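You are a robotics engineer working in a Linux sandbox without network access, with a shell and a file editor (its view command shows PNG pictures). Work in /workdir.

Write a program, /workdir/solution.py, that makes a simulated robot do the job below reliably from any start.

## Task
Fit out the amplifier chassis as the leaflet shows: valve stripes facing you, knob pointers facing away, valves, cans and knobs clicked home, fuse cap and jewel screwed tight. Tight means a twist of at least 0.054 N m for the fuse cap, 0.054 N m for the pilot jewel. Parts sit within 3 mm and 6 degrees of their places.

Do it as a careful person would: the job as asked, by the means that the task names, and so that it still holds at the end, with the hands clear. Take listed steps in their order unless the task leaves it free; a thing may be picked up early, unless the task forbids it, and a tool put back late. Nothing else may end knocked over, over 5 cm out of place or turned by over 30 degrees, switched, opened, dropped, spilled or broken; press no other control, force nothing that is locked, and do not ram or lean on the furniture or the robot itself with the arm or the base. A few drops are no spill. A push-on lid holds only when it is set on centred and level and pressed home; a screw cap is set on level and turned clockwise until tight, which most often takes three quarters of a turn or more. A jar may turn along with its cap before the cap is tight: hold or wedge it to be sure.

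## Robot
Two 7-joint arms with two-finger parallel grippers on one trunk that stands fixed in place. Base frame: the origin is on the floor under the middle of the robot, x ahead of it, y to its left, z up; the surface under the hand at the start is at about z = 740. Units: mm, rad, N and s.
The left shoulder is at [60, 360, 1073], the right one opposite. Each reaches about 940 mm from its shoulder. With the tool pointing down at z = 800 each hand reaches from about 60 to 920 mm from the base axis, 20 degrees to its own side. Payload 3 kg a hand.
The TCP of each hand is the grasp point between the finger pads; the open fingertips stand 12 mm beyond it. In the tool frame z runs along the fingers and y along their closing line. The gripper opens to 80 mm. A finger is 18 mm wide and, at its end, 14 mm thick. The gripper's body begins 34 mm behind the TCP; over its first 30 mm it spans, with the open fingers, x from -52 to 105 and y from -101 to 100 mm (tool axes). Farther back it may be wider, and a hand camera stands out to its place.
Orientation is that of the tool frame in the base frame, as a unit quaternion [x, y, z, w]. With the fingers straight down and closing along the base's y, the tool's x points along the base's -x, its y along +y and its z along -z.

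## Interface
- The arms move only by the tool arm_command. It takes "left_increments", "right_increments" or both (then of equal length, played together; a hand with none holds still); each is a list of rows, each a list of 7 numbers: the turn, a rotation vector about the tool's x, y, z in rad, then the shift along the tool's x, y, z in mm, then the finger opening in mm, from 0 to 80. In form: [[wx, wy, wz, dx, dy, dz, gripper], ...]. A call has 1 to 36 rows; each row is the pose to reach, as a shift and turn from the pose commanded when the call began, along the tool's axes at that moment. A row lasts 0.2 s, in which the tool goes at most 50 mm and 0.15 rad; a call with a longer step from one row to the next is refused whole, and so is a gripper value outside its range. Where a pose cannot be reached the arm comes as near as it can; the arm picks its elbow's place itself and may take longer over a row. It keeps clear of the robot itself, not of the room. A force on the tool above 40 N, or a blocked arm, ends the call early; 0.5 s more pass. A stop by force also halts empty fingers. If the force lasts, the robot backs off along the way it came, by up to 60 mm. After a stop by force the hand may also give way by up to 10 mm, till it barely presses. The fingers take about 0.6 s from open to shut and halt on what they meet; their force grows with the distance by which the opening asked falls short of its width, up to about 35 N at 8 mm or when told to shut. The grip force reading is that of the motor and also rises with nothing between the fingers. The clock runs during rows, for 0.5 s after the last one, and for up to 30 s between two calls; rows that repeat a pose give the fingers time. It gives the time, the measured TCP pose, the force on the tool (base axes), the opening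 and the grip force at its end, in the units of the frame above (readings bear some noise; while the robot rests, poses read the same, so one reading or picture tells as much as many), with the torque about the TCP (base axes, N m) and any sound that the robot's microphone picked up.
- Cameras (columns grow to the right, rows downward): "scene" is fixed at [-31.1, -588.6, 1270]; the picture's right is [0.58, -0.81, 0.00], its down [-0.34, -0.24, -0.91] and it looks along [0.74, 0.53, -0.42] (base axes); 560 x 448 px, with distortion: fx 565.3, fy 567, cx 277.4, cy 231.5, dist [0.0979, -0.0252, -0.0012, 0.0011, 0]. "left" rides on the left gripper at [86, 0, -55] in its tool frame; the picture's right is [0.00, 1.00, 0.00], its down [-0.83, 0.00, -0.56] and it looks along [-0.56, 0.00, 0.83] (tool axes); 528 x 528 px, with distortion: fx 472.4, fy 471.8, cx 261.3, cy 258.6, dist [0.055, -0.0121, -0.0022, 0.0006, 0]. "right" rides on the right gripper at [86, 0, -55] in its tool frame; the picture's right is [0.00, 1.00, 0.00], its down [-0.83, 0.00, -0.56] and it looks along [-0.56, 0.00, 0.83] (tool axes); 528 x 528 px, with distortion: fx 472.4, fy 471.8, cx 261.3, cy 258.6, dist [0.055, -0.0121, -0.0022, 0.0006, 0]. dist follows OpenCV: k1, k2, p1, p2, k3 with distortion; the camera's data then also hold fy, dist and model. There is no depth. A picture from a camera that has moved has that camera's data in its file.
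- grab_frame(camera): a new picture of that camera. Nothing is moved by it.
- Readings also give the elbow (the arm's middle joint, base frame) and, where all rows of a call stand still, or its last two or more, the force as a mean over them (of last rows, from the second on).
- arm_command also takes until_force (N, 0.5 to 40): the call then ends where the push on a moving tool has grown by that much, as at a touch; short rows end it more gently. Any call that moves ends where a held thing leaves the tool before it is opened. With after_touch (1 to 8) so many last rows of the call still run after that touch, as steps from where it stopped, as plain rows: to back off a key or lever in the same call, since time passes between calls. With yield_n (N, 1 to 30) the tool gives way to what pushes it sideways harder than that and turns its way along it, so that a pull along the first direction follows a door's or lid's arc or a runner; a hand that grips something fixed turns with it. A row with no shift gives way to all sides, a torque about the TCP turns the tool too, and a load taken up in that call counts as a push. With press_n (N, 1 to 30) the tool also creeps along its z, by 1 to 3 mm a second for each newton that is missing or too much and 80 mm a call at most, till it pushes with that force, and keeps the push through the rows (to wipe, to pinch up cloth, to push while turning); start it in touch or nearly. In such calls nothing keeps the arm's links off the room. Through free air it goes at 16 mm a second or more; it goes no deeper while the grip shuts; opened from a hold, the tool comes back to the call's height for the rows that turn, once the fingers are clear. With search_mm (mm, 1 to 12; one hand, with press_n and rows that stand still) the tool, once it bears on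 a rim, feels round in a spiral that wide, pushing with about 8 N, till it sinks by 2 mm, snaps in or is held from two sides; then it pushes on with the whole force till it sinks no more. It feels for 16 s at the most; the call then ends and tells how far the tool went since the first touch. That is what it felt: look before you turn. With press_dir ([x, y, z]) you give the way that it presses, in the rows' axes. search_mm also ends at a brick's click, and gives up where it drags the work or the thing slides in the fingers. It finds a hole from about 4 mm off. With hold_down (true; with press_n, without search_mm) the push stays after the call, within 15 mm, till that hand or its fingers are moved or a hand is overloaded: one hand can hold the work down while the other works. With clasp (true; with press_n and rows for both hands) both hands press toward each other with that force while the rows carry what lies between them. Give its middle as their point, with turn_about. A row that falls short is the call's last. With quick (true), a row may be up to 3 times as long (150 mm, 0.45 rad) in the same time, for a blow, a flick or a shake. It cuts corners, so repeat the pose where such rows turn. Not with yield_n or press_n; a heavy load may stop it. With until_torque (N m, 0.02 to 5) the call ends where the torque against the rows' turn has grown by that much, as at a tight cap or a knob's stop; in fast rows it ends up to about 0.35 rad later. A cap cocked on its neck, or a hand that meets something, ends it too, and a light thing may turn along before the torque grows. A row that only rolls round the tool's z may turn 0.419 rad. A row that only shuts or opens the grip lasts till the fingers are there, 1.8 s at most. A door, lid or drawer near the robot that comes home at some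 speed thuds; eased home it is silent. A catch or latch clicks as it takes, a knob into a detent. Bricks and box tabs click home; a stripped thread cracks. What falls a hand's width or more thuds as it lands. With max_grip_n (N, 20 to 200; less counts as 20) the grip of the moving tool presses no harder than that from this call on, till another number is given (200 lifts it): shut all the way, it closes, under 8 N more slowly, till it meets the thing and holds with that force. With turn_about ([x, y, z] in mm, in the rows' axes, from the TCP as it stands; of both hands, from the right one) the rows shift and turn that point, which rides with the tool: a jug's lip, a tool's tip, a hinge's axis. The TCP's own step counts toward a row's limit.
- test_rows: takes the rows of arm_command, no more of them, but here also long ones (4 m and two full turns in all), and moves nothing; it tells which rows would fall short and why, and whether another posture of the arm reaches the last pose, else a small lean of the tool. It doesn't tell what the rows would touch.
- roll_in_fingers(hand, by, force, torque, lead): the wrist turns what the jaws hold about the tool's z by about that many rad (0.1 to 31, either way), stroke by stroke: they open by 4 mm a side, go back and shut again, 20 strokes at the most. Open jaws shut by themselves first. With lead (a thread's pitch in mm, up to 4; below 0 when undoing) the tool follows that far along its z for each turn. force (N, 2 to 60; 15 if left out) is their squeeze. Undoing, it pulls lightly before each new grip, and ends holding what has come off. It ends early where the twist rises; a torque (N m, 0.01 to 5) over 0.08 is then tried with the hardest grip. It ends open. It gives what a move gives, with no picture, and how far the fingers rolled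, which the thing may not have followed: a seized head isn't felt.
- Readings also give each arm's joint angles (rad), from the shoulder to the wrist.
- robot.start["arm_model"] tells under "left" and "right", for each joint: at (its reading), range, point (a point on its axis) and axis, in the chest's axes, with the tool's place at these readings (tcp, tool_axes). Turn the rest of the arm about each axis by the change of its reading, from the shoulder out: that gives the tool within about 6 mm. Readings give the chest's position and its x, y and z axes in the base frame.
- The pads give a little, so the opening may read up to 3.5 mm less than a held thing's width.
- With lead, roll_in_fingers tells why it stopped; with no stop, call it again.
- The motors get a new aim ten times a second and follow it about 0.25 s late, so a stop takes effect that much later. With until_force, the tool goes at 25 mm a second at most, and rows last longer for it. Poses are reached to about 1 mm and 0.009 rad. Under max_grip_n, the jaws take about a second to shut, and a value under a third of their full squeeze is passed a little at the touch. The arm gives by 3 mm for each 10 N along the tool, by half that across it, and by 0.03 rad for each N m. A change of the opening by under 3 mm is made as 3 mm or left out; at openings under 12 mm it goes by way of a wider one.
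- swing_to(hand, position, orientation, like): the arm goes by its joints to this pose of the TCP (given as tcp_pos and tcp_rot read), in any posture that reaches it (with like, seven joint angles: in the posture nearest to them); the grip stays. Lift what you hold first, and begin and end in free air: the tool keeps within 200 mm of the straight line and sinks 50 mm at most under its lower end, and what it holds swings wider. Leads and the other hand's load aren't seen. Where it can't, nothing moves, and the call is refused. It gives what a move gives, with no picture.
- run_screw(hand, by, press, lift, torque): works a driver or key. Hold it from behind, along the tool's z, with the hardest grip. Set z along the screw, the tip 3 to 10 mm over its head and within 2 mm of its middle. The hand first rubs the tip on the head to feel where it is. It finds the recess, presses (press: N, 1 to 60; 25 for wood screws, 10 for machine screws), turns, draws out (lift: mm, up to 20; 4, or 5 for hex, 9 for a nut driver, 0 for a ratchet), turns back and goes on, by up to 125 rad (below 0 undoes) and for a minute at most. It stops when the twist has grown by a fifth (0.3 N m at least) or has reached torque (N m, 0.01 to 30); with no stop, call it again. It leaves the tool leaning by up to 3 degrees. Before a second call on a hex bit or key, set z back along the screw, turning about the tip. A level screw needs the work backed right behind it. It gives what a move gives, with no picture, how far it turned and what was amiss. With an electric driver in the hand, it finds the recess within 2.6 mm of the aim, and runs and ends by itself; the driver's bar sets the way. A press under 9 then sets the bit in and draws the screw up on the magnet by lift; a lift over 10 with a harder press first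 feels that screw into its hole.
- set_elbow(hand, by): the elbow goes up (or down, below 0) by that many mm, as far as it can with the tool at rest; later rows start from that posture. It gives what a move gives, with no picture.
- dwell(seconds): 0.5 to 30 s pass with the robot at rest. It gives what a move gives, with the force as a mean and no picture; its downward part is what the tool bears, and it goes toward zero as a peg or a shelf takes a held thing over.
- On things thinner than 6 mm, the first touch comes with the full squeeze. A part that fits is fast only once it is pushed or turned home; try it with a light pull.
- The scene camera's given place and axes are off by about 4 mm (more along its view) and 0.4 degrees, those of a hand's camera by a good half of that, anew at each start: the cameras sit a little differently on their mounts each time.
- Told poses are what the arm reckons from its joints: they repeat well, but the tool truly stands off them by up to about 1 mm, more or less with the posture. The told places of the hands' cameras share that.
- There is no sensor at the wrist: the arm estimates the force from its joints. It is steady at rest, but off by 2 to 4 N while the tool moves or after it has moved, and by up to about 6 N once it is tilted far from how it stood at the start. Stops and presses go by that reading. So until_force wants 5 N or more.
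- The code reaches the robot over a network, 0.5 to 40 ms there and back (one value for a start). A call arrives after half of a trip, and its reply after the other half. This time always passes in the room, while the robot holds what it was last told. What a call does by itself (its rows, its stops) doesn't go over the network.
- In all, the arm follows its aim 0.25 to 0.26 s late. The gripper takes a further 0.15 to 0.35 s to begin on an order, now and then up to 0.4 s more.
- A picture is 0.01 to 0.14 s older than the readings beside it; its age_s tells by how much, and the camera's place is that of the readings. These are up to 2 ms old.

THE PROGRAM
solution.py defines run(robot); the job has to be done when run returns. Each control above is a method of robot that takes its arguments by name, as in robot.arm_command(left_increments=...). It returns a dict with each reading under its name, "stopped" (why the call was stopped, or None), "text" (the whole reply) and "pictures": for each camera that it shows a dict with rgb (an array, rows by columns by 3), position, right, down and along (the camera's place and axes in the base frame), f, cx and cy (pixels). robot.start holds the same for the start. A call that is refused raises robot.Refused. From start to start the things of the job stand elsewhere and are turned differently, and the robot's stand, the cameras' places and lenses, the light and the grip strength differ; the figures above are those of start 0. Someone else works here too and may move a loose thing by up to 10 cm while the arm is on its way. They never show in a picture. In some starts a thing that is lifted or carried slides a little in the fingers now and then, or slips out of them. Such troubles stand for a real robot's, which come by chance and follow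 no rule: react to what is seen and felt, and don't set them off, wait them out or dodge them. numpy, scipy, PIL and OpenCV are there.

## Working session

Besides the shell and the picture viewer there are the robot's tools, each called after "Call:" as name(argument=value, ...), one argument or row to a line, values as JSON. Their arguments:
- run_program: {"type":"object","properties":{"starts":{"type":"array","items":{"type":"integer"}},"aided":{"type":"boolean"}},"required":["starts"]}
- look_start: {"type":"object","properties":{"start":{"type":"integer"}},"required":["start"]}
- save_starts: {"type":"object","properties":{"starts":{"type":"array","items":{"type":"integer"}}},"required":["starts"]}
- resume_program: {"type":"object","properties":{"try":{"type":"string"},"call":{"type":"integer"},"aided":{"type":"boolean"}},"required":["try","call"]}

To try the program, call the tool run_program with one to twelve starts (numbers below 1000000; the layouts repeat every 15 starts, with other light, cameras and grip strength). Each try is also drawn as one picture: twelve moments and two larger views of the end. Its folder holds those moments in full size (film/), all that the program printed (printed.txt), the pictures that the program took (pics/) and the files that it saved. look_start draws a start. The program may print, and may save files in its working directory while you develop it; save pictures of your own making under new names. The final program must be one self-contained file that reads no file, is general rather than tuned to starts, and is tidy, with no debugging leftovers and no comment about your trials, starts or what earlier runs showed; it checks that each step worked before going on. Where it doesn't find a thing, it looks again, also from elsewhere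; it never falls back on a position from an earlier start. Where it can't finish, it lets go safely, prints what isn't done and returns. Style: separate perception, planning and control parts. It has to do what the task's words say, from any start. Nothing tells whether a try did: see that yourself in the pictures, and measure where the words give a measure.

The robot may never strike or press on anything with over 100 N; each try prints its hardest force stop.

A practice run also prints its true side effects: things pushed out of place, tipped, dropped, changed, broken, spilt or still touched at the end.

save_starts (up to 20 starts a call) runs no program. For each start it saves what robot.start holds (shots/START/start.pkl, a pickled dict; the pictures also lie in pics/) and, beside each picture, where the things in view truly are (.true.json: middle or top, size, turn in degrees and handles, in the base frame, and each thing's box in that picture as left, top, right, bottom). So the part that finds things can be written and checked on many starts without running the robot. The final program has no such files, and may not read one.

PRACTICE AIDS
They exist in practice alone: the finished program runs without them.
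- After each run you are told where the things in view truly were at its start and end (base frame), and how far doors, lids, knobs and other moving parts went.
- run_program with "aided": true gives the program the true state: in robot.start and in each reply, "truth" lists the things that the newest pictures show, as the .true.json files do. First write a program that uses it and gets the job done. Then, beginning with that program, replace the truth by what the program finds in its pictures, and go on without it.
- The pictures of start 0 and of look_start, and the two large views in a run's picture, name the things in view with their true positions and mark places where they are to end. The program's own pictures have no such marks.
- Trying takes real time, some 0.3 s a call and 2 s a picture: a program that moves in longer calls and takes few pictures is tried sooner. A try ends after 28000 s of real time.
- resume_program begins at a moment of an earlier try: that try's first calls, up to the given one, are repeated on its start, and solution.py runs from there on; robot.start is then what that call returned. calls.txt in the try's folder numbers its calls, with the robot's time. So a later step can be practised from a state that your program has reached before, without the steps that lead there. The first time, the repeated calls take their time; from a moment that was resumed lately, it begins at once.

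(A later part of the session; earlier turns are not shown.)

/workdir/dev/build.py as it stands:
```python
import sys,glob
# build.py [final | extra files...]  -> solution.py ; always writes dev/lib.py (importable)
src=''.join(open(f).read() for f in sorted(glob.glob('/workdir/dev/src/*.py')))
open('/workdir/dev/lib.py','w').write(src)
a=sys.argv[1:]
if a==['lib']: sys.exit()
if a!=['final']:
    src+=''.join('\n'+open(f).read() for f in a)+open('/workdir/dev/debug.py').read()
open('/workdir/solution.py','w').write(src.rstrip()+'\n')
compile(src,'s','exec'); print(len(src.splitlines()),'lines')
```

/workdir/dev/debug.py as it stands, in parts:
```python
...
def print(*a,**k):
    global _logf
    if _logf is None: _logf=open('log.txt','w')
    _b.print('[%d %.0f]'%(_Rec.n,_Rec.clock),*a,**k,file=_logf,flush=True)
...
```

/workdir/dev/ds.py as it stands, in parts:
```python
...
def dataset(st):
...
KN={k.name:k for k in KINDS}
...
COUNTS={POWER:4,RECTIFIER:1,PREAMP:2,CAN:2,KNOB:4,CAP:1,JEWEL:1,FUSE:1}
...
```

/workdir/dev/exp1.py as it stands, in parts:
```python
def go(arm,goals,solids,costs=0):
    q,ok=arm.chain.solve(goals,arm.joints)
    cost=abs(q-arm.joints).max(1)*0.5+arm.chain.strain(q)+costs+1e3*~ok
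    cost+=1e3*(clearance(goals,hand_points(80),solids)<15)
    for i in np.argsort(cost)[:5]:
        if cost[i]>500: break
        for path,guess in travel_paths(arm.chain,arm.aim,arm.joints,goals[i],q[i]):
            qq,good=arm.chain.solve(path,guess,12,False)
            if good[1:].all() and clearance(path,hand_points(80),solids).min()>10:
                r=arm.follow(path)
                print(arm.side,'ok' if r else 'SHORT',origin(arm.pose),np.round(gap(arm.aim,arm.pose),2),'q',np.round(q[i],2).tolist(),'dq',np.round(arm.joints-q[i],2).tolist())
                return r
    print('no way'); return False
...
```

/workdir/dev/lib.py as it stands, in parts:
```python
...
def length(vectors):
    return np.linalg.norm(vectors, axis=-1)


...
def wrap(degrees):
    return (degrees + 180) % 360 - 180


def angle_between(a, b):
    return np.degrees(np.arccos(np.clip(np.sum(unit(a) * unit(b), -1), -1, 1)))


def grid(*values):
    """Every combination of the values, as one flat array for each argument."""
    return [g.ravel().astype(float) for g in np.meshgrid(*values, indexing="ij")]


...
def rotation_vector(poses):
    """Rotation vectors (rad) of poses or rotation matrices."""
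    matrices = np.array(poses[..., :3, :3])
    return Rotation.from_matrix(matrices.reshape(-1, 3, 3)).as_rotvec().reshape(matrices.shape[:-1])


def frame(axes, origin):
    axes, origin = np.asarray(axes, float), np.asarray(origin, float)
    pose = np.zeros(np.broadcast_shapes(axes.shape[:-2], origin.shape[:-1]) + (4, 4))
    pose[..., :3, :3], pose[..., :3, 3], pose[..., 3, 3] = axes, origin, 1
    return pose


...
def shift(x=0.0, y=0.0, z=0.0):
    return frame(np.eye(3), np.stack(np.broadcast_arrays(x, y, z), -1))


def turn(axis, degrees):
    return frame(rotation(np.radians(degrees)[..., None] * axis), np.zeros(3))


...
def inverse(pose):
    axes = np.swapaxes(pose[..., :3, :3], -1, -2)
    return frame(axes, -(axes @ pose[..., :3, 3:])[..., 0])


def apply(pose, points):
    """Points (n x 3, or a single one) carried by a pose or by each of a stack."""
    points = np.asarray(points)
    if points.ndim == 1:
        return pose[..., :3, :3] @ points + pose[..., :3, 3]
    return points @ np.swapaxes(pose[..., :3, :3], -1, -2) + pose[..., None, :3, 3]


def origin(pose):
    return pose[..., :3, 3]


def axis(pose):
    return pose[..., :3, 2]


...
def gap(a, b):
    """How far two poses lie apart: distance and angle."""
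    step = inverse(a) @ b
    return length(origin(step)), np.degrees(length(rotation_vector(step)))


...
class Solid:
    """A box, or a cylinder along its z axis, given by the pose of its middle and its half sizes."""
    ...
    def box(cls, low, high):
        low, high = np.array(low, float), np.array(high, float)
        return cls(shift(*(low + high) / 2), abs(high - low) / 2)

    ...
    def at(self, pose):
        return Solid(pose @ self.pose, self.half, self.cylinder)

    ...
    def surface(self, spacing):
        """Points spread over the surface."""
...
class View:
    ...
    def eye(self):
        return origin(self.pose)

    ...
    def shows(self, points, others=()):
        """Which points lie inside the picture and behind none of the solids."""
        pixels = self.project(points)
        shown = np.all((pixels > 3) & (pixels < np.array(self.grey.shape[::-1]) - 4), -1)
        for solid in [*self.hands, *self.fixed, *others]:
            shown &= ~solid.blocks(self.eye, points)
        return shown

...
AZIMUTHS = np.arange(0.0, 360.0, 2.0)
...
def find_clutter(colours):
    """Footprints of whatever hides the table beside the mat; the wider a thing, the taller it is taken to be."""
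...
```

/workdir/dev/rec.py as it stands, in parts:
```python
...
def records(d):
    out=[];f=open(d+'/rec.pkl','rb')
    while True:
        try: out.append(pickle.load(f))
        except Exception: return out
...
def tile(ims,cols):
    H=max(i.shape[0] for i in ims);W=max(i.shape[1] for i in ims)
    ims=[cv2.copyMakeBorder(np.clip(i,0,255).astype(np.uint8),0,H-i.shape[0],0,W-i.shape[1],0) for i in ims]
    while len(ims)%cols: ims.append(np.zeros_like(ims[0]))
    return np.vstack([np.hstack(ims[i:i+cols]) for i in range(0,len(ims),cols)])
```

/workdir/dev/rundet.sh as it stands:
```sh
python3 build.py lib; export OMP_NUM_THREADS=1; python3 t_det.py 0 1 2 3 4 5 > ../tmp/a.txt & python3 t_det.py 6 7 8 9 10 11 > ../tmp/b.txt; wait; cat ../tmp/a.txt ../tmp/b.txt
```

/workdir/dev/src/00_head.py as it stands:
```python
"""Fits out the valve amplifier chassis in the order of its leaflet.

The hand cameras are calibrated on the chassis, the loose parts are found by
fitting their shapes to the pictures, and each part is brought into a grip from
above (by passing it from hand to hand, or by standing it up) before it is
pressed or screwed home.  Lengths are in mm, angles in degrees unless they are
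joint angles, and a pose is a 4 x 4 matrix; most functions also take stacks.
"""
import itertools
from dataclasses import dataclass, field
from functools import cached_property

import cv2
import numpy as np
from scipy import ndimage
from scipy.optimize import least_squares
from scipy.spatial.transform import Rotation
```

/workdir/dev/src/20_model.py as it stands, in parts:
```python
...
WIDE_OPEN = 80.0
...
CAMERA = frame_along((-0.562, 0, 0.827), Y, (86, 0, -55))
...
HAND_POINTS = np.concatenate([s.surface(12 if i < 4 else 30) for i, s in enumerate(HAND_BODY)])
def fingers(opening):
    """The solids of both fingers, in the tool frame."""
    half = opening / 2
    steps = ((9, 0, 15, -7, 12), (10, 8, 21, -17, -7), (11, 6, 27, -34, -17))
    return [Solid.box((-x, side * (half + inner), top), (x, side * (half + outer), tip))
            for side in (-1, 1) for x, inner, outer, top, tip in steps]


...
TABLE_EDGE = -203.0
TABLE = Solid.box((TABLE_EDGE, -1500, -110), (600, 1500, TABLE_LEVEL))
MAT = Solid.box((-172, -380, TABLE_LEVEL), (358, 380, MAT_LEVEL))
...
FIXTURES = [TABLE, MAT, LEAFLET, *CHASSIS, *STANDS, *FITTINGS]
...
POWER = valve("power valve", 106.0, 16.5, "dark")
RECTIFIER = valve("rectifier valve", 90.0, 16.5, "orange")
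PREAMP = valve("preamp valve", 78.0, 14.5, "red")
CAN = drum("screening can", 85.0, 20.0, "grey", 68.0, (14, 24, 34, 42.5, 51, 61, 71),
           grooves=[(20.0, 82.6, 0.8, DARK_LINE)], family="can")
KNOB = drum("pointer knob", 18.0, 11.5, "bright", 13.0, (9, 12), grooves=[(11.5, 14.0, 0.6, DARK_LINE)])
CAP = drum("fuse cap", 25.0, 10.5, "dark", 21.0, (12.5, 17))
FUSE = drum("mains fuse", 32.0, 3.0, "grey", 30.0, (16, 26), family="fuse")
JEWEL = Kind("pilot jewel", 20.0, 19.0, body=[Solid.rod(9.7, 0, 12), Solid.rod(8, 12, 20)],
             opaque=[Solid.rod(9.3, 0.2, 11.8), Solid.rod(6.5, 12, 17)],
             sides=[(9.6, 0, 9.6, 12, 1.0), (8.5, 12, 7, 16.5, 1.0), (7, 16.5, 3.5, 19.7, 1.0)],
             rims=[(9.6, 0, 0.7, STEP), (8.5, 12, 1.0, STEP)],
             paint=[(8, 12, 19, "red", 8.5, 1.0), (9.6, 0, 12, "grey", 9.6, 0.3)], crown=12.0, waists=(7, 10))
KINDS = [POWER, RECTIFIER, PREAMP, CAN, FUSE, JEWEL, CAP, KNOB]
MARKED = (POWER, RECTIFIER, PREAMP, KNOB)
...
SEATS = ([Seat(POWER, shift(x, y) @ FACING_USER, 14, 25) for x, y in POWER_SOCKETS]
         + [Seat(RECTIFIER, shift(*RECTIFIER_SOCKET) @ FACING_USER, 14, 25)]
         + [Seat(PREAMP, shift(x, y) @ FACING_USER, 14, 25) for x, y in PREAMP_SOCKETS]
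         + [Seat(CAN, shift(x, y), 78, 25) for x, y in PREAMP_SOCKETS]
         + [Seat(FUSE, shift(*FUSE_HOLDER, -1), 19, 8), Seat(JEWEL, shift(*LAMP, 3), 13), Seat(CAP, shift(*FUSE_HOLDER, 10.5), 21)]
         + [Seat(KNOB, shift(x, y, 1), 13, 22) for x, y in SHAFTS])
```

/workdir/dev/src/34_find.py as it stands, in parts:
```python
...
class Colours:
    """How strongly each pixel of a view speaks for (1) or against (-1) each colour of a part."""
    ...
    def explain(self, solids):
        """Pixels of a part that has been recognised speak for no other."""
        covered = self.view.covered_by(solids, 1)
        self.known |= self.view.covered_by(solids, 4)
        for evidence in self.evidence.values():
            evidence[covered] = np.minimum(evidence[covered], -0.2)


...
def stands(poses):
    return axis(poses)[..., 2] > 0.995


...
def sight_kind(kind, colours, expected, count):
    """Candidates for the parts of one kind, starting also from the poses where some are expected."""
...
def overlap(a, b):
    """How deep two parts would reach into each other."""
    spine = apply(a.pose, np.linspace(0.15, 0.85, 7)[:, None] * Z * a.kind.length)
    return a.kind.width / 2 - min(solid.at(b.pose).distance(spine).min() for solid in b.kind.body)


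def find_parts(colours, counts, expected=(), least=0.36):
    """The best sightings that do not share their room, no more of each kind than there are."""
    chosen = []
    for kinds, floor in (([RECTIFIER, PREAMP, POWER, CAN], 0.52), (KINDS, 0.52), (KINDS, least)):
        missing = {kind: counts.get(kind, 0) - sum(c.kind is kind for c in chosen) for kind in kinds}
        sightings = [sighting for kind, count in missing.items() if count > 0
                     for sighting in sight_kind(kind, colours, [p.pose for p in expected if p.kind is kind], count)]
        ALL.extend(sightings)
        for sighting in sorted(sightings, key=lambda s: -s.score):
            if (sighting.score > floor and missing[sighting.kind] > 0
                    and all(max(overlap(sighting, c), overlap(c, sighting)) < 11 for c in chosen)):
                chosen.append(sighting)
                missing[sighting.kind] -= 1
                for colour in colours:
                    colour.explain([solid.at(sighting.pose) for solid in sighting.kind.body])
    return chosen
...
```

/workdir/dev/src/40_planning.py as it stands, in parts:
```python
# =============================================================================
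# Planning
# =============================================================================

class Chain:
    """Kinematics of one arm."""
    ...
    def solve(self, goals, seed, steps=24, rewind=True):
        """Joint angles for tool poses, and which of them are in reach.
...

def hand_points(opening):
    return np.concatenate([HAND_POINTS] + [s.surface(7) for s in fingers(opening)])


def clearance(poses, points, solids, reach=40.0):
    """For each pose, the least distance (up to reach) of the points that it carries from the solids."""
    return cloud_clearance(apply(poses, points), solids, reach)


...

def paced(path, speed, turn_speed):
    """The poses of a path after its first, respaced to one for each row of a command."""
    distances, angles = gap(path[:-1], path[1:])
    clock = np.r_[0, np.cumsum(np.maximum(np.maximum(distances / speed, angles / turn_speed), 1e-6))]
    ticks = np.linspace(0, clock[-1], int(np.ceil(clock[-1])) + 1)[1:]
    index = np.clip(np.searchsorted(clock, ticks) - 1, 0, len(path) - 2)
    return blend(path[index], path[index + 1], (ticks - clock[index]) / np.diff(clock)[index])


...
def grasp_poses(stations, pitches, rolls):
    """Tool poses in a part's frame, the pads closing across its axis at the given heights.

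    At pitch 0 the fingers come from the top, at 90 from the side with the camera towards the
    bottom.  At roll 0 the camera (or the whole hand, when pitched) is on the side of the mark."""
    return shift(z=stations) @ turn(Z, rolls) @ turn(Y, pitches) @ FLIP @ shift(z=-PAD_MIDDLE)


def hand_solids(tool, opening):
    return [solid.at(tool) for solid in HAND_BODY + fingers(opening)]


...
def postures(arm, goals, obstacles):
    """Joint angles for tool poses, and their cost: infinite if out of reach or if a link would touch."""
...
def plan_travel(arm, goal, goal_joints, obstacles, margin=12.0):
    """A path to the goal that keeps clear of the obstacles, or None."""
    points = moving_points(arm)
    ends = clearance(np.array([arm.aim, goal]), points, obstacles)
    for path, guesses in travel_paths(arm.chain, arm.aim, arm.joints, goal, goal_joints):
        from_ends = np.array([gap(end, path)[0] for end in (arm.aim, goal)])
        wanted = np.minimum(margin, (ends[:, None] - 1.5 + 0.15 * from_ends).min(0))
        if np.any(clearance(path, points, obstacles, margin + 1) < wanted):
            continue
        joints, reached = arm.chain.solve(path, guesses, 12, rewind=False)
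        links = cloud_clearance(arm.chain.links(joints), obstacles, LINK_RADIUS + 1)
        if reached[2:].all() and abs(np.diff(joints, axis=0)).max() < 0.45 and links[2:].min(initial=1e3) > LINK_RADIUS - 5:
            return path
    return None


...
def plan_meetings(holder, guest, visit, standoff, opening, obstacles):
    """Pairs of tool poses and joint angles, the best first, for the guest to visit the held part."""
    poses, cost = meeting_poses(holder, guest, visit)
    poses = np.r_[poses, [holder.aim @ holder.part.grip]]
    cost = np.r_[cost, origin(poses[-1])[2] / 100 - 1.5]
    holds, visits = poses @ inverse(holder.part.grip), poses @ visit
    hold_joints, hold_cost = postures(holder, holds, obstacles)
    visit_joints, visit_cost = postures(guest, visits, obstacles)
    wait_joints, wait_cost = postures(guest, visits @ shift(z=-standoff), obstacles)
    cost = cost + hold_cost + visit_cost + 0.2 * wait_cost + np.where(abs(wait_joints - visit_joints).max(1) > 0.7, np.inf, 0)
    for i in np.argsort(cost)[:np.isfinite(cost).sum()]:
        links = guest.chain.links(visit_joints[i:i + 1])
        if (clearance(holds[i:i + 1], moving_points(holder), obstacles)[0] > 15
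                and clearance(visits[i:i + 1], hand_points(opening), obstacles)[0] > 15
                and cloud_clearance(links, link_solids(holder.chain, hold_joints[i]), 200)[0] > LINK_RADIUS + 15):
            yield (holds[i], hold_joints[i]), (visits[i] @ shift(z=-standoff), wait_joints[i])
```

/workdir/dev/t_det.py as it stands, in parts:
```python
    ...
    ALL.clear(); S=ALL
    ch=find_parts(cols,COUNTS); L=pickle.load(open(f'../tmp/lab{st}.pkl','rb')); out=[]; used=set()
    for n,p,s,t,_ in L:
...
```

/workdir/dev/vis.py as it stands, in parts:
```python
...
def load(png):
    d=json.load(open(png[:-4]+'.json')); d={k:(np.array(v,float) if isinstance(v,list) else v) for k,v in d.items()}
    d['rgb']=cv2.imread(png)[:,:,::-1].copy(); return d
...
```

View /workdir/tmp/m.png

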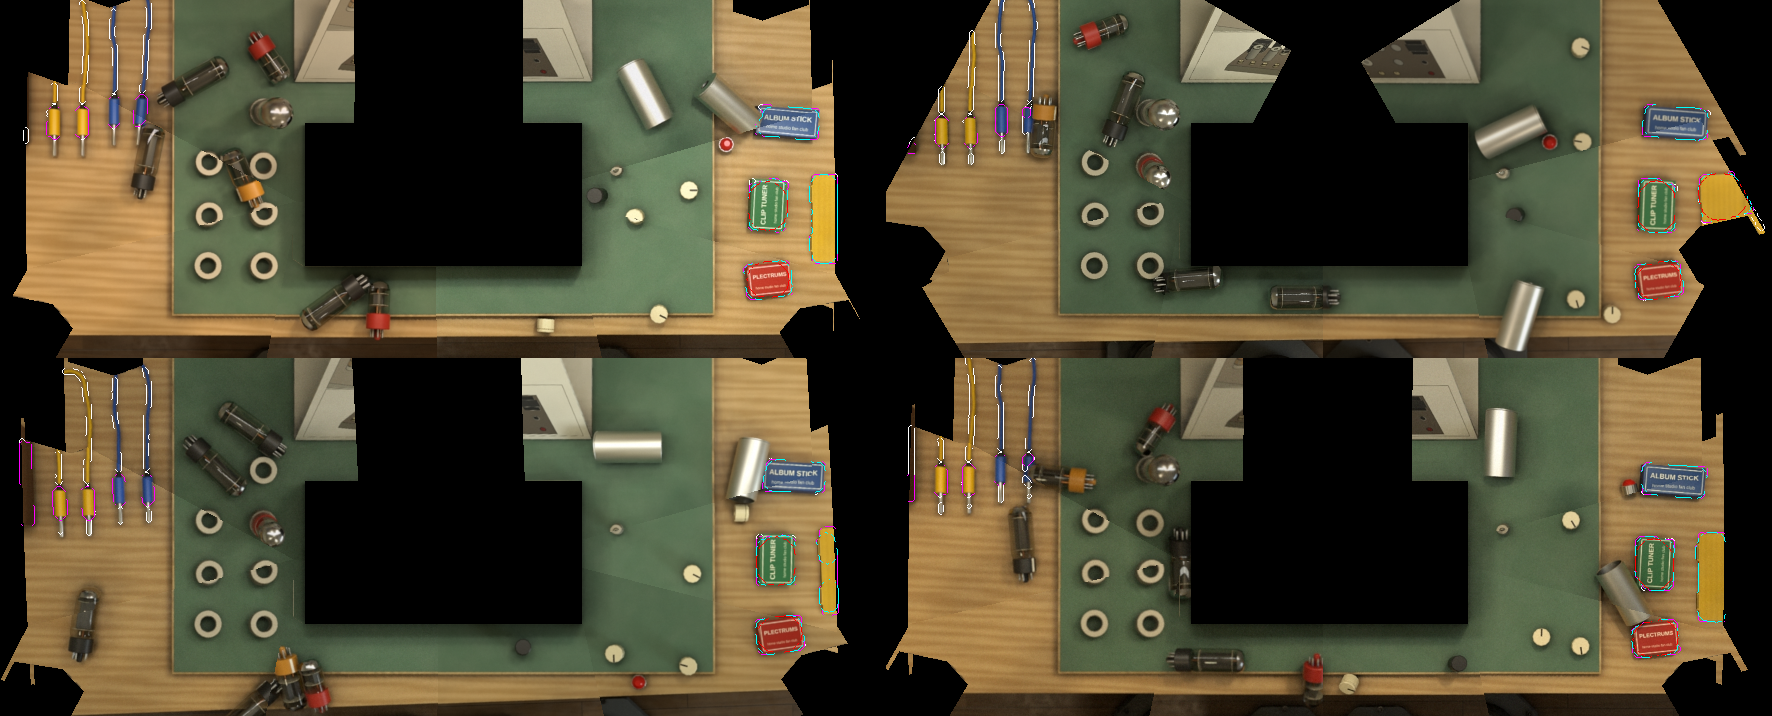

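```bash
cd /workdir/dev; cat > src/38_scene.py <<'E'


# =============================================================================
# Perception: what is known of the bench
# =============================================================================

@dataclass(eq=False)
class Part:
    """A part at a pose or, while it is held, at a grip (its pose in the tool frame)."""
    kind: Kind
    pose: np.ndarray
    grip: np.ndarray = None
    marked: bool = False        # whether its mark has been seen; if not, +x is where it most likely is
    unseen: np.ndarray = field(default_factory=lambda: np.ones(len(AZIMUTHS), bool))

    def solids(self, pose=None):
        return [solid.at(self.pose if pose is None else pose) for solid in self.kind.body]

    @property
    def middle(self):
        return apply(self.pose, self.kind.middle)

    def roll(self, degrees):
        self.pose = self.pose @ turn(Z, degrees)
        self.grip = None if self.grip is None else self.grip @ turn(Z, degrees)
        self.unseen = np.roll(self.unseen, -int(round(degrees / 2)))

    def read_mark(self, views):
        """Turns the part's frame to its mark if the views show it, and tells whether they do."""
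        if self.kind not in MARKED:
            return False
        found = [(find_pointer if self.kind is KNOB else find_stripe)(self.pose, view) for view in views]
        azimuth, squarely, _ = max(found, key=lambda f: f[1])
        examined = np.any([f[2] for f in found], 0)
        if azimuth is not None:
            self.marked, self.unseen = True, abs(wrap(AZIMUTHS - azimuth)) < 20
            self.roll(azimuth)
            return True
        self.unseen &= ~examined
        if not self.unseen.any():
            self.marked, self.unseen = False, ~examined
        if not self.marked and self.unseen.any() and not self.unseen.all():
            depth = ndimage.distance_transform_edt(np.tile(self.unseen, 3))[len(AZIMUTHS):-len(AZIMUTHS)]
            self.roll(AZIMUTHS[depth.argmax()])
        return False


class Scene:
    """The loose parts, the fitted ones and the clutter."""

    BEYOND = [Solid.box((300, -1500, -110), (600, 1500, 400))] + [
        Solid.box((TABLE_EDGE, side * 600, -110), (600, side * 1500, 20)) for side in (-1, 1)]

    def __init__(self):
        self.loose, self.fitted, self.clutter = [], {}, []

    def installed(self, without=None):
        return [solid for part in self.fitted.values() if part is not without for solid in part.solids()]

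    def obstacles(self, *without):
        loose = [solid for part in self.loose if part not in without for solid in part.solids()]
        return FIXTURES + self.BEYOND + self.clutter + self.installed() + loose

    def around(self, seat):
        """The obstacles to a hand at a seat: all but what the part goes on to."""
        return [solid for solid in self.obstacles() if length(origin(solid.pose)[:2] - origin(seat.pose)[:2]) > 1
                or origin(solid.pose)[2] < 0 or (seat.kind is FUSE)]

    def outstanding(self, kind):
        return sum(seat.kind is kind and seat not in self.fitted for seat in SEATS)

    def update(self, views, survey=False):
        """Takes in what the views show: finds anew the parts that they cover and keeps the rest."""
        def covered(part):
            spine = apply(part.pose, np.linspace(0.1, 0.9, 5)[:, None] * Z * part.kind.length) + Z * part.kind.width / 3
            return survey or max(view.shows(spine).mean() for view in views) > 0.9

        expected = [part for part in self.loose if covered(part)]
        kept = [part for part in self.loose if part not in expected]
        colours = [Colours(view) for view in views]
        for colour in colours:
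            colour.explain([solid for part in kept for solid in part.solids()] + self.installed())
        counts = {kind: self.outstanding(kind) for kind in KINDS}
        sightings = find_parts(colours, counts, expected, survey)
        fresh = [Part(sighting.kind, sighting.pose) for sighting in sightings]
        fresh = [part for part in fresh if covered(part) and all(overlap(part, other) < 11 for other in kept)]
        for kind in KINDS:
            surplus = sum(part.kind is kind for part in fresh + kept) - counts[kind]
            for _ in range(surplus):
                newcomers = [p for p in fresh if p.kind is kind]
                kept.remove(min((p for p in kept if p.kind is kind), key=lambda p: min(length(p.middle - n.middle) for n in newcomers)))
        self.loose = kept + fresh
        if survey:
            self.clutter = find_clutter(colours)
        return fresh
E
python3 - <<'E'
s=open('src/34_find.py').read()
a=s.index('def find_parts')
s=s[:a]+'''def find_parts(colours, counts, expected, thorough):
    """The best sightings that do not share their room, no more of each kind than there are.

    Large and plain ones are taken first.  A faint one counts where a part was expected, or in a thorough search."""
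    def credible(sighting, floor):
        middle = apply(sighting.pose, sighting.kind.middle)
        awaited = any(part.kind is sighting.kind and length(part.middle - middle) < 15 for part in expected)
        return sighting.score > floor and (thorough or awaited or sighting.score > 0.66)

    chosen = []
    for kinds, floor in (([RECTIFIER, PREAMP, POWER, CAN], 0.52), ([JEWEL, KNOB, CAP], 0.52), (KINDS, 0.33)):
        wanted = counts if thorough or floor > 0.5 else {kind: sum(part.kind is kind for part in expected) for kind in kinds}
        missing = {kind: wanted[kind] - sum(c.kind is kind for c in chosen) for kind in kinds}
        sightings = [sighting for kind, count in missing.items() if count > 0
                     for sighting in sight_kind(kind, colours, [p.pose for p in expected if p.kind is kind], count)]
        ALL.extend(sightings)
        for sighting in sorted(sightings, key=lambda s: -s.score):
            if (credible(sighting, floor) and missing[sighting.kind] > 0
                    and all(max(overlap(sighting, c), overlap(c, sighting)) < 11 for c in chosen)):
                chosen.append(sighting)
                missing[sighting.kind] -= 1
                for colour in colours:
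                    colour.explain([solid.at(sighting.pose) for solid in sighting.kind.body])
    return chosen
ALL=[]
'''
open('src/34_find.py','w').write(s)
s=open('t_det.py').read()
s=s.replace("find_parts(cols,COUNTS)","find_parts(cols,COUNTS,[],True)")
open('t_det.py','w').write(s)

s=open('src/40_planning.py').read()
s=s.replace("# Planning\n","# Planning: the arms\n")
s=s.replace('''def hand_points(opening):
    return np.concatenate([HAND_POINTS] + [s.surface(7) for s in fingers(opening)])
''','''@cache
def finger_points(opening):
    return np.concatenate([solid.surface(5 if solid.half[0] < 9.5 else 9) for solid in fingers(opening)])


def hand_points(opening):
    return np.r_[HAND_POINTS, finger_points(round(opening))]
''')
s=s.replace("arm.aim","arm.pose").replace("holder.aim","holder.pose")
s=s.replace('''def paced(path, speed, turn_speed):
    """The poses of a path after its first, respaced to one for each row of a command."""''','''def paced(path, speed, turn_speed):
    """The poses of a path after its first, respaced to one for each row of a command (speeds are per row)."""''')
s=s.replace('''    """A path to the goal that keeps clear of the obstacles, or None."""''','''    """A path to the goal that keeps clear of the obstacles, and the room along it; or None."""''')
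s=s.replace('''        if np.any(clearance(path, points, obstacles, margin + 1) < wanted):
            continue''','''        room = clearance(path, points, obstacles)
        if np.any(room < wanted):
            continue''')
s=s.replace("            return path\n    return None","            return path, room\n    return None")
open('src/40_planning.py','w').write(s)
s=open('src/00_head.py').read()
s=s.replace("import cached_property","import cache, cached_property")
open('src/00_head.py','w').write(s)
E
cat > src/42_grasps.py <<'E'


# =============================================================================
# Planning: grasps
# =============================================================================

STANDOFF = 50.0
PLAY = 12.0             # by how much the jaws are wider than a part when they come or go


def hand_room(tools, opening, obstacles, enough=12.0, floor=0.0):
    """Clearance of a hand at tool poses, its body needing more than its fingers; exact only above the floor."""
    room = clearance(tools, finger_points(round(opening)), obstacles, enough)
    left = room > floor
    room[left] = np.minimum(room[left], clearance(tools[left], HAND_POINTS, obstacles, enough + 1) - 1)
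    return room


def approach_room(tools, opening, obstacles, enough=12.0, floor=0.0):
    """Clearance of a hand on its straight way in to tool poses."""
    room = np.full(len(tools), enough)
    for back in (0, 10, 22, 36, STANDOFF):
        left = room > floor
        room[left] = np.minimum(room[left], hand_room(tools[left] @ shift(z=-back), opening, obstacles, enough, floor))
    return room


def outside_hand(kind, grasps):
    return grasps[clearance(grasps, HAND_POINTS, kind.body) > 4]


@cache
def final_grasps(kind):
    """Grasps in which a part can be fitted, and the hand's camera sees its mark."""
    if kind is KNOB:
        return grasp_poses(*grid([kind.crown], (0, 12, 20, 28), np.arange(0, 360, 30)))
    rolls = (0, -12, 12, -30, 30) if kind in MARKED else np.arange(0, 360, 30)
    return grasp_poses(*grid([kind.crown], [0], rolls))


def is_final(kind, grasps):
    """Which grasps are near enough to a final one."""
    distances, angles = gap(final_grasps(kind)[:, None], grasps[None])
    return np.any((distances < 8) & (angles < (10 if kind in MARKED else 17)), 0)


def seat_tools(arm, seat, grip, obstacles):
    """Tool poses that put a part so gripped on its seat, the best first, with joint angles and costs."""
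    yaws = np.zeros(1) if seat.kind in MARKED else np.arange(0.0, 360.0, 10.0)
    tools = seat.pose @ turn(Z, yaws) @ inverse(grip)
    room = hand_room(tools, seat.kind.width + 8, obstacles, 8)
    tools, room = tools[room > 1], room[room > 1]
    if not len(tools):
        return tools, np.zeros((0, 7)), np.zeros(0)
    joints, cost = postures(arm, tools, obstacles)
    cost = cost + 4 / room + np.where(arm.chain.solve(shift(z=seat.entry + 25) @ tools, joints, 10, False)[1], 0, np.inf)
    order = np.argsort(cost)[:np.isfinite(cost).sum()]
    return tools[order], joints[order], cost[order]


def fits(arm, seat, grip, obstacles):
    return bool(is_final(seat.kind, inverse(grip)[None])[0] and len(seat_tools(arm, seat, grip, obstacles)[0]))


def share_part(kind, held, visits):
    """Clearance between a hand that holds a part and another that comes to each of some grasps."""
    return approach_room(visits, kind.width + PLAY, hand_solids(held, kind.width + PLAY), floor=2)


@cache
def relay_grasps(kind):
    """Grasps in which a long part is passed on (the final ones first), and which pairs of them go together."""
    rolls, foot = np.arange(0, 360, 45), min(kind.waists)
    others = [grasp_poses(*grid([kind.crown], [0], rolls)), grasp_poses(*grid([foot], (90, 135, 180), rolls))]
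    grasps = np.concatenate([final_grasps(kind), outside_hand(kind, np.concatenate(others))])
    return grasps, np.array([share_part(kind, grasp, grasps) > 3 for grasp in grasps])


class Routes:
    """For one seat: which final grasps each arm can use, and how many handovers other grasps are from them."""

    def __init__(self, arms, seat, obstacles):
        self.seat, self.kind, self.obstacles = seat, seat.kind, obstacles
        finals = final_grasps(seat.kind)
        if seat.kind in MARKED:
            self.usable = {arm.side: np.array([fits(arm, seat, inverse(g), obstacles) for g in finals]) for arm in arms}
        else:
            self.usable = {arm.side: np.full(len(finals), fits(arm, seat, inverse(finals[0]), obstacles)) for arm in arms}
        self.by_hand = seat.kind.length > 60
        if self.by_hand:
            self.grasps, pairs = relay_grasps(seat.kind)
            self.steps = {side: np.r_[np.where(usable, 0.0, np.inf), np.full(len(self.grasps) - len(finals), np.inf)]
                          for side, usable in self.usable.items()}
            for side, other in [("left", "right"), ("right", "left")] * 3:
                self.steps[side] = np.minimum(self.steps[side], 1 + np.where(pairs, self.steps[other], np.inf).min(1))

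    def visits(self, guest, held):
        """Grasps for the guest to take over a held part, the best first, and the handovers that they cost."""
        room = share_part(self.kind, held, self.grasps)
        cost = np.where(room > 3, 1 + self.steps[guest.side] + 1 / np.maximum(room, 3), np.inf) + np.arange(len(room)) / 1000
        order = np.argsort(cost)[:np.isfinite(cost).sum()]
        return self.grasps[order], cost[order]

    def effort(self, arm, guest, part, grasp):
        """Roughly how many changes of grip lie between picking a part in this grasp and fitting it."""
        finals = final_grasps(self.kind)[self.usable[arm.side]]
        distances, angles = gap(finals, grasp) if len(finals) else ([np.inf], [np.inf])
        known = part.marked or self.kind not in MARKED
        if known and np.any((np.array(distances) < 2) & (np.array(angles) < (4 if self.kind in MARKED else 17))):
            return 0.0
        if not self.by_hand:
            return 1.5 + max(angle_between(axis(grasp), -Z) - 28, 0) / 22
        guesses = [0] if known else (0, 50, -50)
        return np.mean([min(self.visits(guest, turn(Z, -guess) @ grasp)[1].min(initial=9), 9) for guess in guesses])


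def pick_grasps(part):
    """Grasps from above for a part as it lies or stands, and how much less sure each is than the best."""
    kind = part.kind
    up = inverse(part.pose)[:3, :3] @ Z
    facing_up = np.degrees(np.arctan2(up[1], up[0]))
    if kind.family == "small":
        pitches, backs = (12, 20, 28, 36, 44, 52, 62, 75, 90, 105, 120), (0, 2.5, 5)
    else:
        pitches, backs = (30, 45, 60, 75, 90, 105, 120, 135), (0, 4)
    if stands(part.pose):
        rolls = np.arange(0, 360, 30 if kind.family == "small" else 15)
        stations, pitches = [kind.crown, kind.crown + 5, *[w for w in kind.waists if w > 40]], [0, *pitches[:4]]
    else:
        rolls, stations = facing_up + np.arange(-40, 41, 10), kind.waists
    station, pitch, roll, back, mirrored = grid(stations, pitches, rolls, backs, (0, 1))
    grasps = grasp_poses(station, pitch * (1 - 2 * mirrored), roll + 180 * mirrored) @ shift(z=-back)
    lean = angle_between(axis(part.pose @ grasps), -Z)
    sideways = np.degrees(np.arcsin(np.clip(abs((part.pose @ grasps)[:, 2, 1]), 0, 1)))
    doubt = back / 3.5 + (lean / 50) ** 2 + sideways / 25 + 0.8 * (stands(part.pose) & (station > kind.crown))
    keep = (lean < 62) & ~((pitch == 0) & (mirrored == 1))
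    keep[keep] = clearance(grasps[keep], HAND_POINTS, kind.body) > 4
    return grasps[keep], doubt[keep]


@dataclass
class Pick:
    arm: object
    part: Part
    grasp: np.ndarray
    opening: float
    cost: float


def clear_grasps(part, obstacles):
    """The grasps for which the hand has room, the surest first, with their openings and costs."""
    grasps, doubt = pick_grasps(part)
    tools = part.pose @ grasps
    ground = [solid for solid in obstacles if solid in (TABLE, MAT)]
    others = [solid for solid in obstacles if solid not in ground and solid.distance(part.middle[None])[0] < 330]
    costs, openings = np.full(len(grasps), np.inf), np.zeros(len(grasps))
    for play in (14, 9, 5):
        opening, left = part.kind.width + play, np.flatnonzero(costs > doubt + 6 / (play / 2))
        above = hand_room(tools[left], opening, ground, 4)
        left, above = left[above > 0.3], above[above > 0.3]
        room = np.minimum(approach_room(tools[left], opening, others, 7, 0.5), play / 2)
        cost = np.where(room > 0.5, doubt[left] + 6 / np.maximum(room, 0.5) + 1 / (above + 0.5), np.inf)
        better = cost < costs[left]
        costs[left[better]], openings[left[better]] = cost[better], opening
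    order = np.argsort(costs)[:np.isfinite(costs).sum()]
    return grasps[order], openings[order], costs[order]


def plan_pick(arms, part, obstacles, effort, avoid=()):
    """The best way for either arm to pick a part up, or None."""
    grasps, openings, costs = (column[:250] for column in clear_grasps(part, obstacles))
    if not len(grasps):
        return None
    tools, best = part.pose @ grasps, None
    for failed in avoid:
        distances, angles = gap(failed, tools)
        costs = costs + 3 * np.exp(-(distances / 10) ** 2 - (angles / 20) ** 2)
    for arm, guest in (arms, arms[::-1]):
        joints, strain = postures(arm, tools, obstacles)
        strain[~arm.chain.solve(tools @ shift(z=-STANDOFF), joints, 10, False)[1]] = np.inf
        total = costs + 0.6 * strain
        for i in np.argsort(total)[:60 if part.kind.length > 60 else None]:
            if total[i] < (best.cost if best else np.inf):
                cost = total[i] + 1.2 * effort(arm, guest, part, grasps[i])
                if best is None or cost < best.cost:
                    best = Pick(arm, part, grasps[i], openings[i], cost)
    return best
E
cat > src/50_control.py <<'E'


# =============================================================================
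# Control: one arm
# =============================================================================

class Trouble(Exception):
    """A step did not work out."""


class Arm:
    """One arm with its gripper and camera."""

    MOST_ROWS = 36
    GIVE = 0.32         # mm by which the arm gives way to each newton along the tool

    def __init__(self, robot, side):
        self.robot, self.side, self.reading = robot, side, robot.start
        self.base, self.jaws, self.mount, self.mat_tone = np.eye(4), WIDE_OPEN, CAMERA, None
        self.chain, self.part, self.sounds = None, None, []
        self.reckon_from(np.eye(4))

    def reckon_from(self, place):
        """Makes this pose the origin of all poses that the arm takes and tells."""
        start = self.robot.start
        self.base = inverse(place) @ self.base
        chest = frame(np.array(start["chest axes"], float).T, start["chest position"])
        self.chain = Chain(start["arm_model"][self.side], self.base @ chest)

    def read(self, name):
        return np.array(self.reading[f"{self.side}_{name}"], float)

    @property
    def pose(self):
        return self.base @ frame(Rotation.from_quat(self.read("tcp_rot")).as_matrix(), self.read("tcp_pos"))

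    @property
    def joints(self):
        return self.read("joint angles")

    @property
    def opening(self):
        return float(self.read("opening"))

    @property
    def force(self):
        return self.base[:3, :3] @ self.read("force")

    def command(self, poses, **options):
        """Sends one row for each pose; tells whether all of them ran."""
        for first in range(0, len(poses), self.MOST_ROWS):
            chunk = poses[first:first + self.MOST_ROWS]
            steps = inverse(self.pose) @ chunk
            rows = np.c_[rotation_vector(steps), origin(steps), np.full(len(chunk), self.jaws)]
            self.reading = self.robot.arm_command(**{f"{self.side}_increments": rows.tolist()}, **options)
            self.sounds += [line for line in self.reading["text"].splitlines() if line.startswith("heard")]
            distance, angle = gap(chunk[-1], self.pose)
            if self.reading["stopped"] or distance > 12 or angle > 4:
                return False
        return True

    def follow(self, path, speed=40.0, turn_speed=7.0, **options):
        return self.command(paced(path, speed, turn_speed), **options)

    def move(self, goal, speed=40.0, turn_speed=7.0, **options):
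        return self.follow(np.array([self.pose, goal]), speed, turn_speed, **options)

    def reach(self, goal, speed=15.0, within=0.25):
        """Moves to a pose in free air, and trims what is left over."""
        for _ in range(3):
            distance, angle = gap(self.pose, goal)
            if (distance < within and angle < within) or not self.move(goal, speed, 5.0):
                break
        return gap(self.pose, goal)[0] < 2.5

    def stay(self, rows=1, **options):
        return self.command(np.array([self.pose] * rows), **options)

    def set_jaws(self, opening, **options):
        self.jaws = float(min(opening, WIDE_OPEN))
        self.stay(**options)

    def press(self, force, rows=8, **options):
        """Pushes straight down, then takes the load off again; tells how low the tool got."""
        free = self.force[2]
        self.stay(rows, press_n=force, press_dir=(-self.pose[2, :3]).tolist(), **options)
        lowest = self.pose
        self.move(shift(z=self.GIVE * np.clip(self.force[2] - min(free, 2) - 2, 0, force + 4)) @ self.pose, 5)
        return lowest

    def picture(self):
        return self.robot.grab_frame(camera=self.side)["pictures"][self.side]
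E
cat > t_plan.py <<'E'
from ds import *
import sys,time,types
def world(st):
    d=pickle.load(open(f'/workdir/tmp/set{st}.pkl','rb')); r=types.SimpleNamespace(start=records(f'/workdir/runs/008_start{st}')[0][2])
    arms=[Arm(r,s) for s in ('left','right')]
    for a in arms: a.reckon_from(d[a.side]['C'])
    sc=Scene(); sc.loose=[Part(KN[n],p) for n,p,*_ in pickle.load(open(f'../tmp/det{st}.pkl','rb'))]; sc.clutter=pickle.load(open(f'../tmp/clut{st}.pkl','rb'))
    return arms,sc
def desc(g):
    a=axis(g); pitch=angle_between(a,-Z); return 's%.0f p%.0f'%(apply(g,Z*3)[2],pitch*np.sign(-g[2,0]+1e-6))
if __name__=='__main__':
  for st in map(int,sys.argv[1:]):
    arms,sc=world(st); C,V,T=dataset(st); out=[]; t0=time.time()
    for p in sc.loose: p.read_mark([v for v in V if v.shows(p.middle[None])[0]]) if p.kind in MARKED else 0
    for seat in SEATS:
        R=Routes(arms,seat,sc.around(seat)); parts=[p for p in sc.loose if p.kind is seat.kind]
        us=''.join(s[0].upper() for s,u in R.usable.items() if u.any())
        if not parts: out.append('none:'+seat.kind.name); sc.fitted[seat]=Part(seat.kind,seat.pose); continue
        picks=[plan_pick(arms,p,sc.obstacles(p),R.effort) for p in parts]
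        b=min([p for p in picks if p],key=lambda p:p.cost,default=None)
        if b is None: p=parts[0]; out.append('**%s %s NO(%d)**'%(seat.kind.name[:7],p.middle[:2].round(),len(clear_grasps(p,sc.obstacles(p))[0])))
        else:
            p=b.part; e=R.effort(b.arm,[a for a in arms if a is not b.arm][0],p,b.grasp)
            out.append('%s[%s] %s%s e%.1f c%.1f'%(seat.kind.name.split()[-1][:1]+seat.kind.name[:2],us,b.arm.side[0],(' '+str(p.middle[:2].astype(int))+desc(b.grasp)+' o%d'%(b.opening-p.kind.width)) if b.cost-1.2*e>3.5 else '',e,b.cost-1.2*e))
        sc.loose.remove(p); sc.fitted[seat]=Part(seat.kind,seat.pose)
    print(st,'%.0fs'%(time.time()-t0),' | '.join(out),flush=True)
E
python3 build.py lib; export OMP_NUM_THREADS=1; python3 t_plan.py 0 1 2 3 4 5 > ../tmp/a.txt & python3 t_plan.py 6 7 8 9 10 11 > ../tmp/b.txt; wait; cat ../tmp/a.txt ../tmp/b.txt
```

```text
0 86s vpo[LR] l e0.0 c1.2 | vpo[LR] l e1.1 c1.3 | vpo[LR] l e1.1 c1.9 | vpo[LR] r e1.1 c1.9 | vre[LR] l [ 23 284]s23 p105 o14 e1.1 c4.2 | vpr[LR] l e1.1 c1.2 | **preamp  [187. 249.] NO(0)** | csc[LR] r e1.1 c1.3 | csc[LR] r e1.1 c1.7 | fma[LR] r e0.0 c1.3 | jpi[LR] r e0.0 c1.5 | cfu[LR] r e0.0 c1.3 | kpo[LR] l e0.0 c1.5 | kpo[LR] r e0.0 c1.4 | kpo[LR] r e0.0 c1.4 | kpo[LR] r e2.6 c3.2
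1 47s vpo[LR] l e0.0 c1.2 | vpo[LR] r e1.1 c2.5 | vpo[LR] l [118 290]s25 p75 o9 e1.1 c3.6 | vpo[LR] r [-146   33]s51 p90 o14 e1.1 c3.7 | vre[LR] l [ 93 399]s72 p-90 o14 e2.1 c3.5 | vpr[LR] l e2.1 c1.2 | **preamp  [222. 320.] NO(0)** | csc[LR] l e1.1 c1.3 | csc[LR] r e1.2 c1.4 | none:mains fuse | jpi[LR] r e0.0 c1.4 | cfu[LR] r e0.0 c1.3 | kpo[LR] l e0.0 c1.7 | kpo[LR] r e0.0 c1.4 | kpo[LR] r e0.0 c1.3 | kpo[LR] l e0.0 c1.7
2 45s vpo[LR] l e1.2 c2.3 | vpo[LR] r e2.1 c1.8 | vpo[LR] l [  3 320]s23 p-105 o9 e1.1 c5.2 | **power v [106. 216.] NO(0)** | vre[LR] l e1.1 c1.4 | vpr[LR] l e1.1 c1.3 | vpr[LR] l e1.2 c1.7 | csc[LR] r e1.1 c1.4 | csc[LR] r e1.1 c1.6 | fma[LR] r e0.0 c1.2 | jpi[LR] r e0.0 c1.4 | cfu[LR] r e0.0 c1.3 | kpo[LR] l e0.0 c1.3 | kpo[LR] l e0.0 c1.4 | kpo[LR] r e0.0 c1.3 | kpo[LR] r e2.6 c3.1
3 54s vpo[LR] l e0.0 c1.2 | vpo[LR] l e1.1 c1.2 | vpo[LR] r e1.1 c1.5 | vpo[LR] l e2.1 c1.3 | **rectifi [100. 399.] NO(0)** | vpr[LR] l e1.1 c1.2 | vpr[LR] l [199 277]s60 p60 o14 e2.1 c4.1 | csc[LR] l e1.1 c1.3 | csc[LR] r e2.1 c2.0 | fma[LR] r e0.0 c1.2 | jpi[LR] l e0.0 c1.5 | cfu[LR] r e0.0 c1.2 | kpo[LR] l e0.0 c1.5 | kpo[LR] r e0.0 c1.2 | kpo[LR] r e0.0 c1.4 | kpo[LR] r e2.6 c3.0
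4 61s vpo[LR] r e1.1 c1.3 | vpo[LR] l e1.1 c1.5 | vpo[LR] l e2.1 c1.3 | vpo[LR] l e1.1 c2.8 | **rectifi [-178.  212.] NO(0)** | vpr[LR] r e1.1 c1.6 | vpr[LR] l e2.1 c1.2 | csc[LR] r e1.1 c1.3 | csc[LR] r [ 111 -423]s14 p-90 o14 e1.1 c3.9 | fma[LR] r e0.0 c1.2 | jpi[LR] r e0.0 c1.7 | cfu[LR] l e0.0 c1.3 | kpo[LR] l e0.0 c1.7 | kpo[LR] r e0.0 c1.3 | kpo[LR] r e0.0 c1.3 | kpo[LR] r e5.0 c2.3
5 61s vpo[LR] l e1.1 c1.2 | vpo[LR] l e1.2 c1.2 | vpo[LR] l e1.1 c1.3 | vpo[LR] l e1.1 c1.7 | vre[LR] r e1.1 c1.7 | vpr[LR] l e1.1 c1.3 | vpr[LR] l e2.1 c1.3 | csc[LR] l e1.1 c1.3 | csc[LR] r e1.1 c2.4 | fma[LR] r e0.0 c1.3 | jpi[LR] r e0.0 c1.3 | cfu[LR] r e0.0 c1.2 | kpo[LR] l e0.0 c1.3 | kpo[LR] r e0.0 c1.4 | kpo[LR] r e1.5 c2.3 | kpo[LR] r e1.5 c2.5
6 63s vpo[LR] l e1.1 c1.2 | vpo[LR] l e2.1 c1.1 | vpo[LR] r e1.3 c2.2 | **power v [-16. 213.] NO(0)** | vre[LR] l e1.1 c1.3 | vpr[LR] l e1.1 c1.4 | vpr[LR] l e2.1 c3.2 | csc[LR] r e1.1 c1.2 | csc[LR] r [ -59 -411]s14 p90 o5 e1.1 c8.0 | fma[LR] r e0.0 c1.2 | **pilot j [  92. -423.] NO(0)** | cfu[LR] l e0.0 c1.3 | kpo[LR] l e0.0 c1.3 | kpo[LR] r e0.0 c1.3 | kpo[LR] l e0.0 c1.4 | kpo[LR] l e1.5 c1.7
7 58s vpo[LR] l e1.1 c1.2 | vpo[LR] r e1.1 c2.4 | vpo[LR] l e2.1 c1.3 | vpo[LR] r e2.1 c2.3 | vre[LR] l e2.1 c1.7 | vpr[LR] l e1.1 c1.2 | **preamp  [ 77. 225.] NO(0)** | csc[LR] r e1.1 c1.3 | csc[LR] r e1.1 c1.7 | fma[LR] r e0.0 c1.2 | jpi[LR] l e0.0 c1.4 | cfu[LR] r e0.0 c1.2 | kpo[LR] r e0.0 c1.9 | kpo[LR] r e0.0 c1.5 | kpo[LR] l e0.0 c1.5 | **pointer [ 132. -391.] NO(0)**
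8 58s vpo[L] r e1.1 c1.4 | vpo[LR] l e1.1 c1.3 | vpo[LR] l e2.1 c1.3 | vpo[LR] l [105 287]s78 p105 o9 e1.6 c4.2 | vre[LR] l e1.2 c1.2 | vpr[L] l e2.1 c1.3 | vpr[LR] l e1.1 c1.3 | csc[L] r e1.1 c1.2 | csc[LR] r e1.1 c1.5 | fma[LR] r e0.0 c1.2 | jpi[LR] r e0.0 c1.8 | cfu[LR] r e0.0 c1.2 | kpo[LR] l e0.0 c1.6 | kpo[LR] r e0.0 c1.3 | kpo[LR] r e3.0 c2.7 | kpo[LR] r [-182 -237]s16 p44 o14 e2.2 c4.0
9 52s vpo[L] l e2.1 c1.4 | vpo[LR] l e1.1 c1.3 | vpo[LR] r e2.1 c1.6 | vpo[LR] l e2.1 c3.1 | **rectifi [-35. 289.] NO(0)** | vpr[L] l e9.0 c2.9 | **preamp  [ 82. 239.] NO(0)** | csc[L] l e2.1 c1.2 | csc[LR] r e2.1 c1.7 | fma[LR] r e0.0 c1.2 | jpi[LR] r e0.0 c1.4 | cfu[LR] r e0.0 c1.2 | kpo[LR] l e0.0 c1.6 | kpo[LR] r e1.5 c1.4 | **pointer [-187. -317.] NO(0)** | none:pointer knob
10 40s vpo[L] r e1.1 c1.4 | vpo[LR] l e1.1 c1.3 | vpo[LR] l e1.2 c3.0 | **power v [-34. 218.] NO(0)** | vre[LR] l e1.1 c1.3 | vpr[LR] l e2.1 c1.2 | **preamp  [-62. 300.] NO(1)** | csc[L] r e1.2 c1.4 | csc[LR] r e1.1 c2.0 | fma[LR] r e0.0 c1.2 | jpi[LR] r e0.0 c1.8 | cfu[LR] r e0.0 c1.2 | kpo[LR] l e0.0 c1.3 | kpo[LR] r e0.0 c1.4 | kpo[LR] r e1.5 c1.7 | kpo[LR] r e1.5 c2.1
11 44s vpo[L] r e1.1 c1.2 | vpo[LR] l e1.1 c1.4 | vpo[LR] l e1.1 c1.5 | vpo[LR] l e1.1 c2.9 | **rectifi [-129.  167.] NO(0)** | vpr[L] r e1.1 c2.7 | **preamp  [ 45. 288.] NO(0)** | csc[L] r e1.1 c1.3 | **screeni [ 108. -239.] NO(0)** | fma[LR] r e0.0 c1.2 | jpi[LR] r e0.0 c1.3 | cfu[LR] r e0.0 c1.3 | kpo[LR] l e1.5 c1.3 | kpo[LR] l e1.5 c1.3 | kpo[LR] l e3.6 c1.8 | kpo[LR] r e3.0 c2.8
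```

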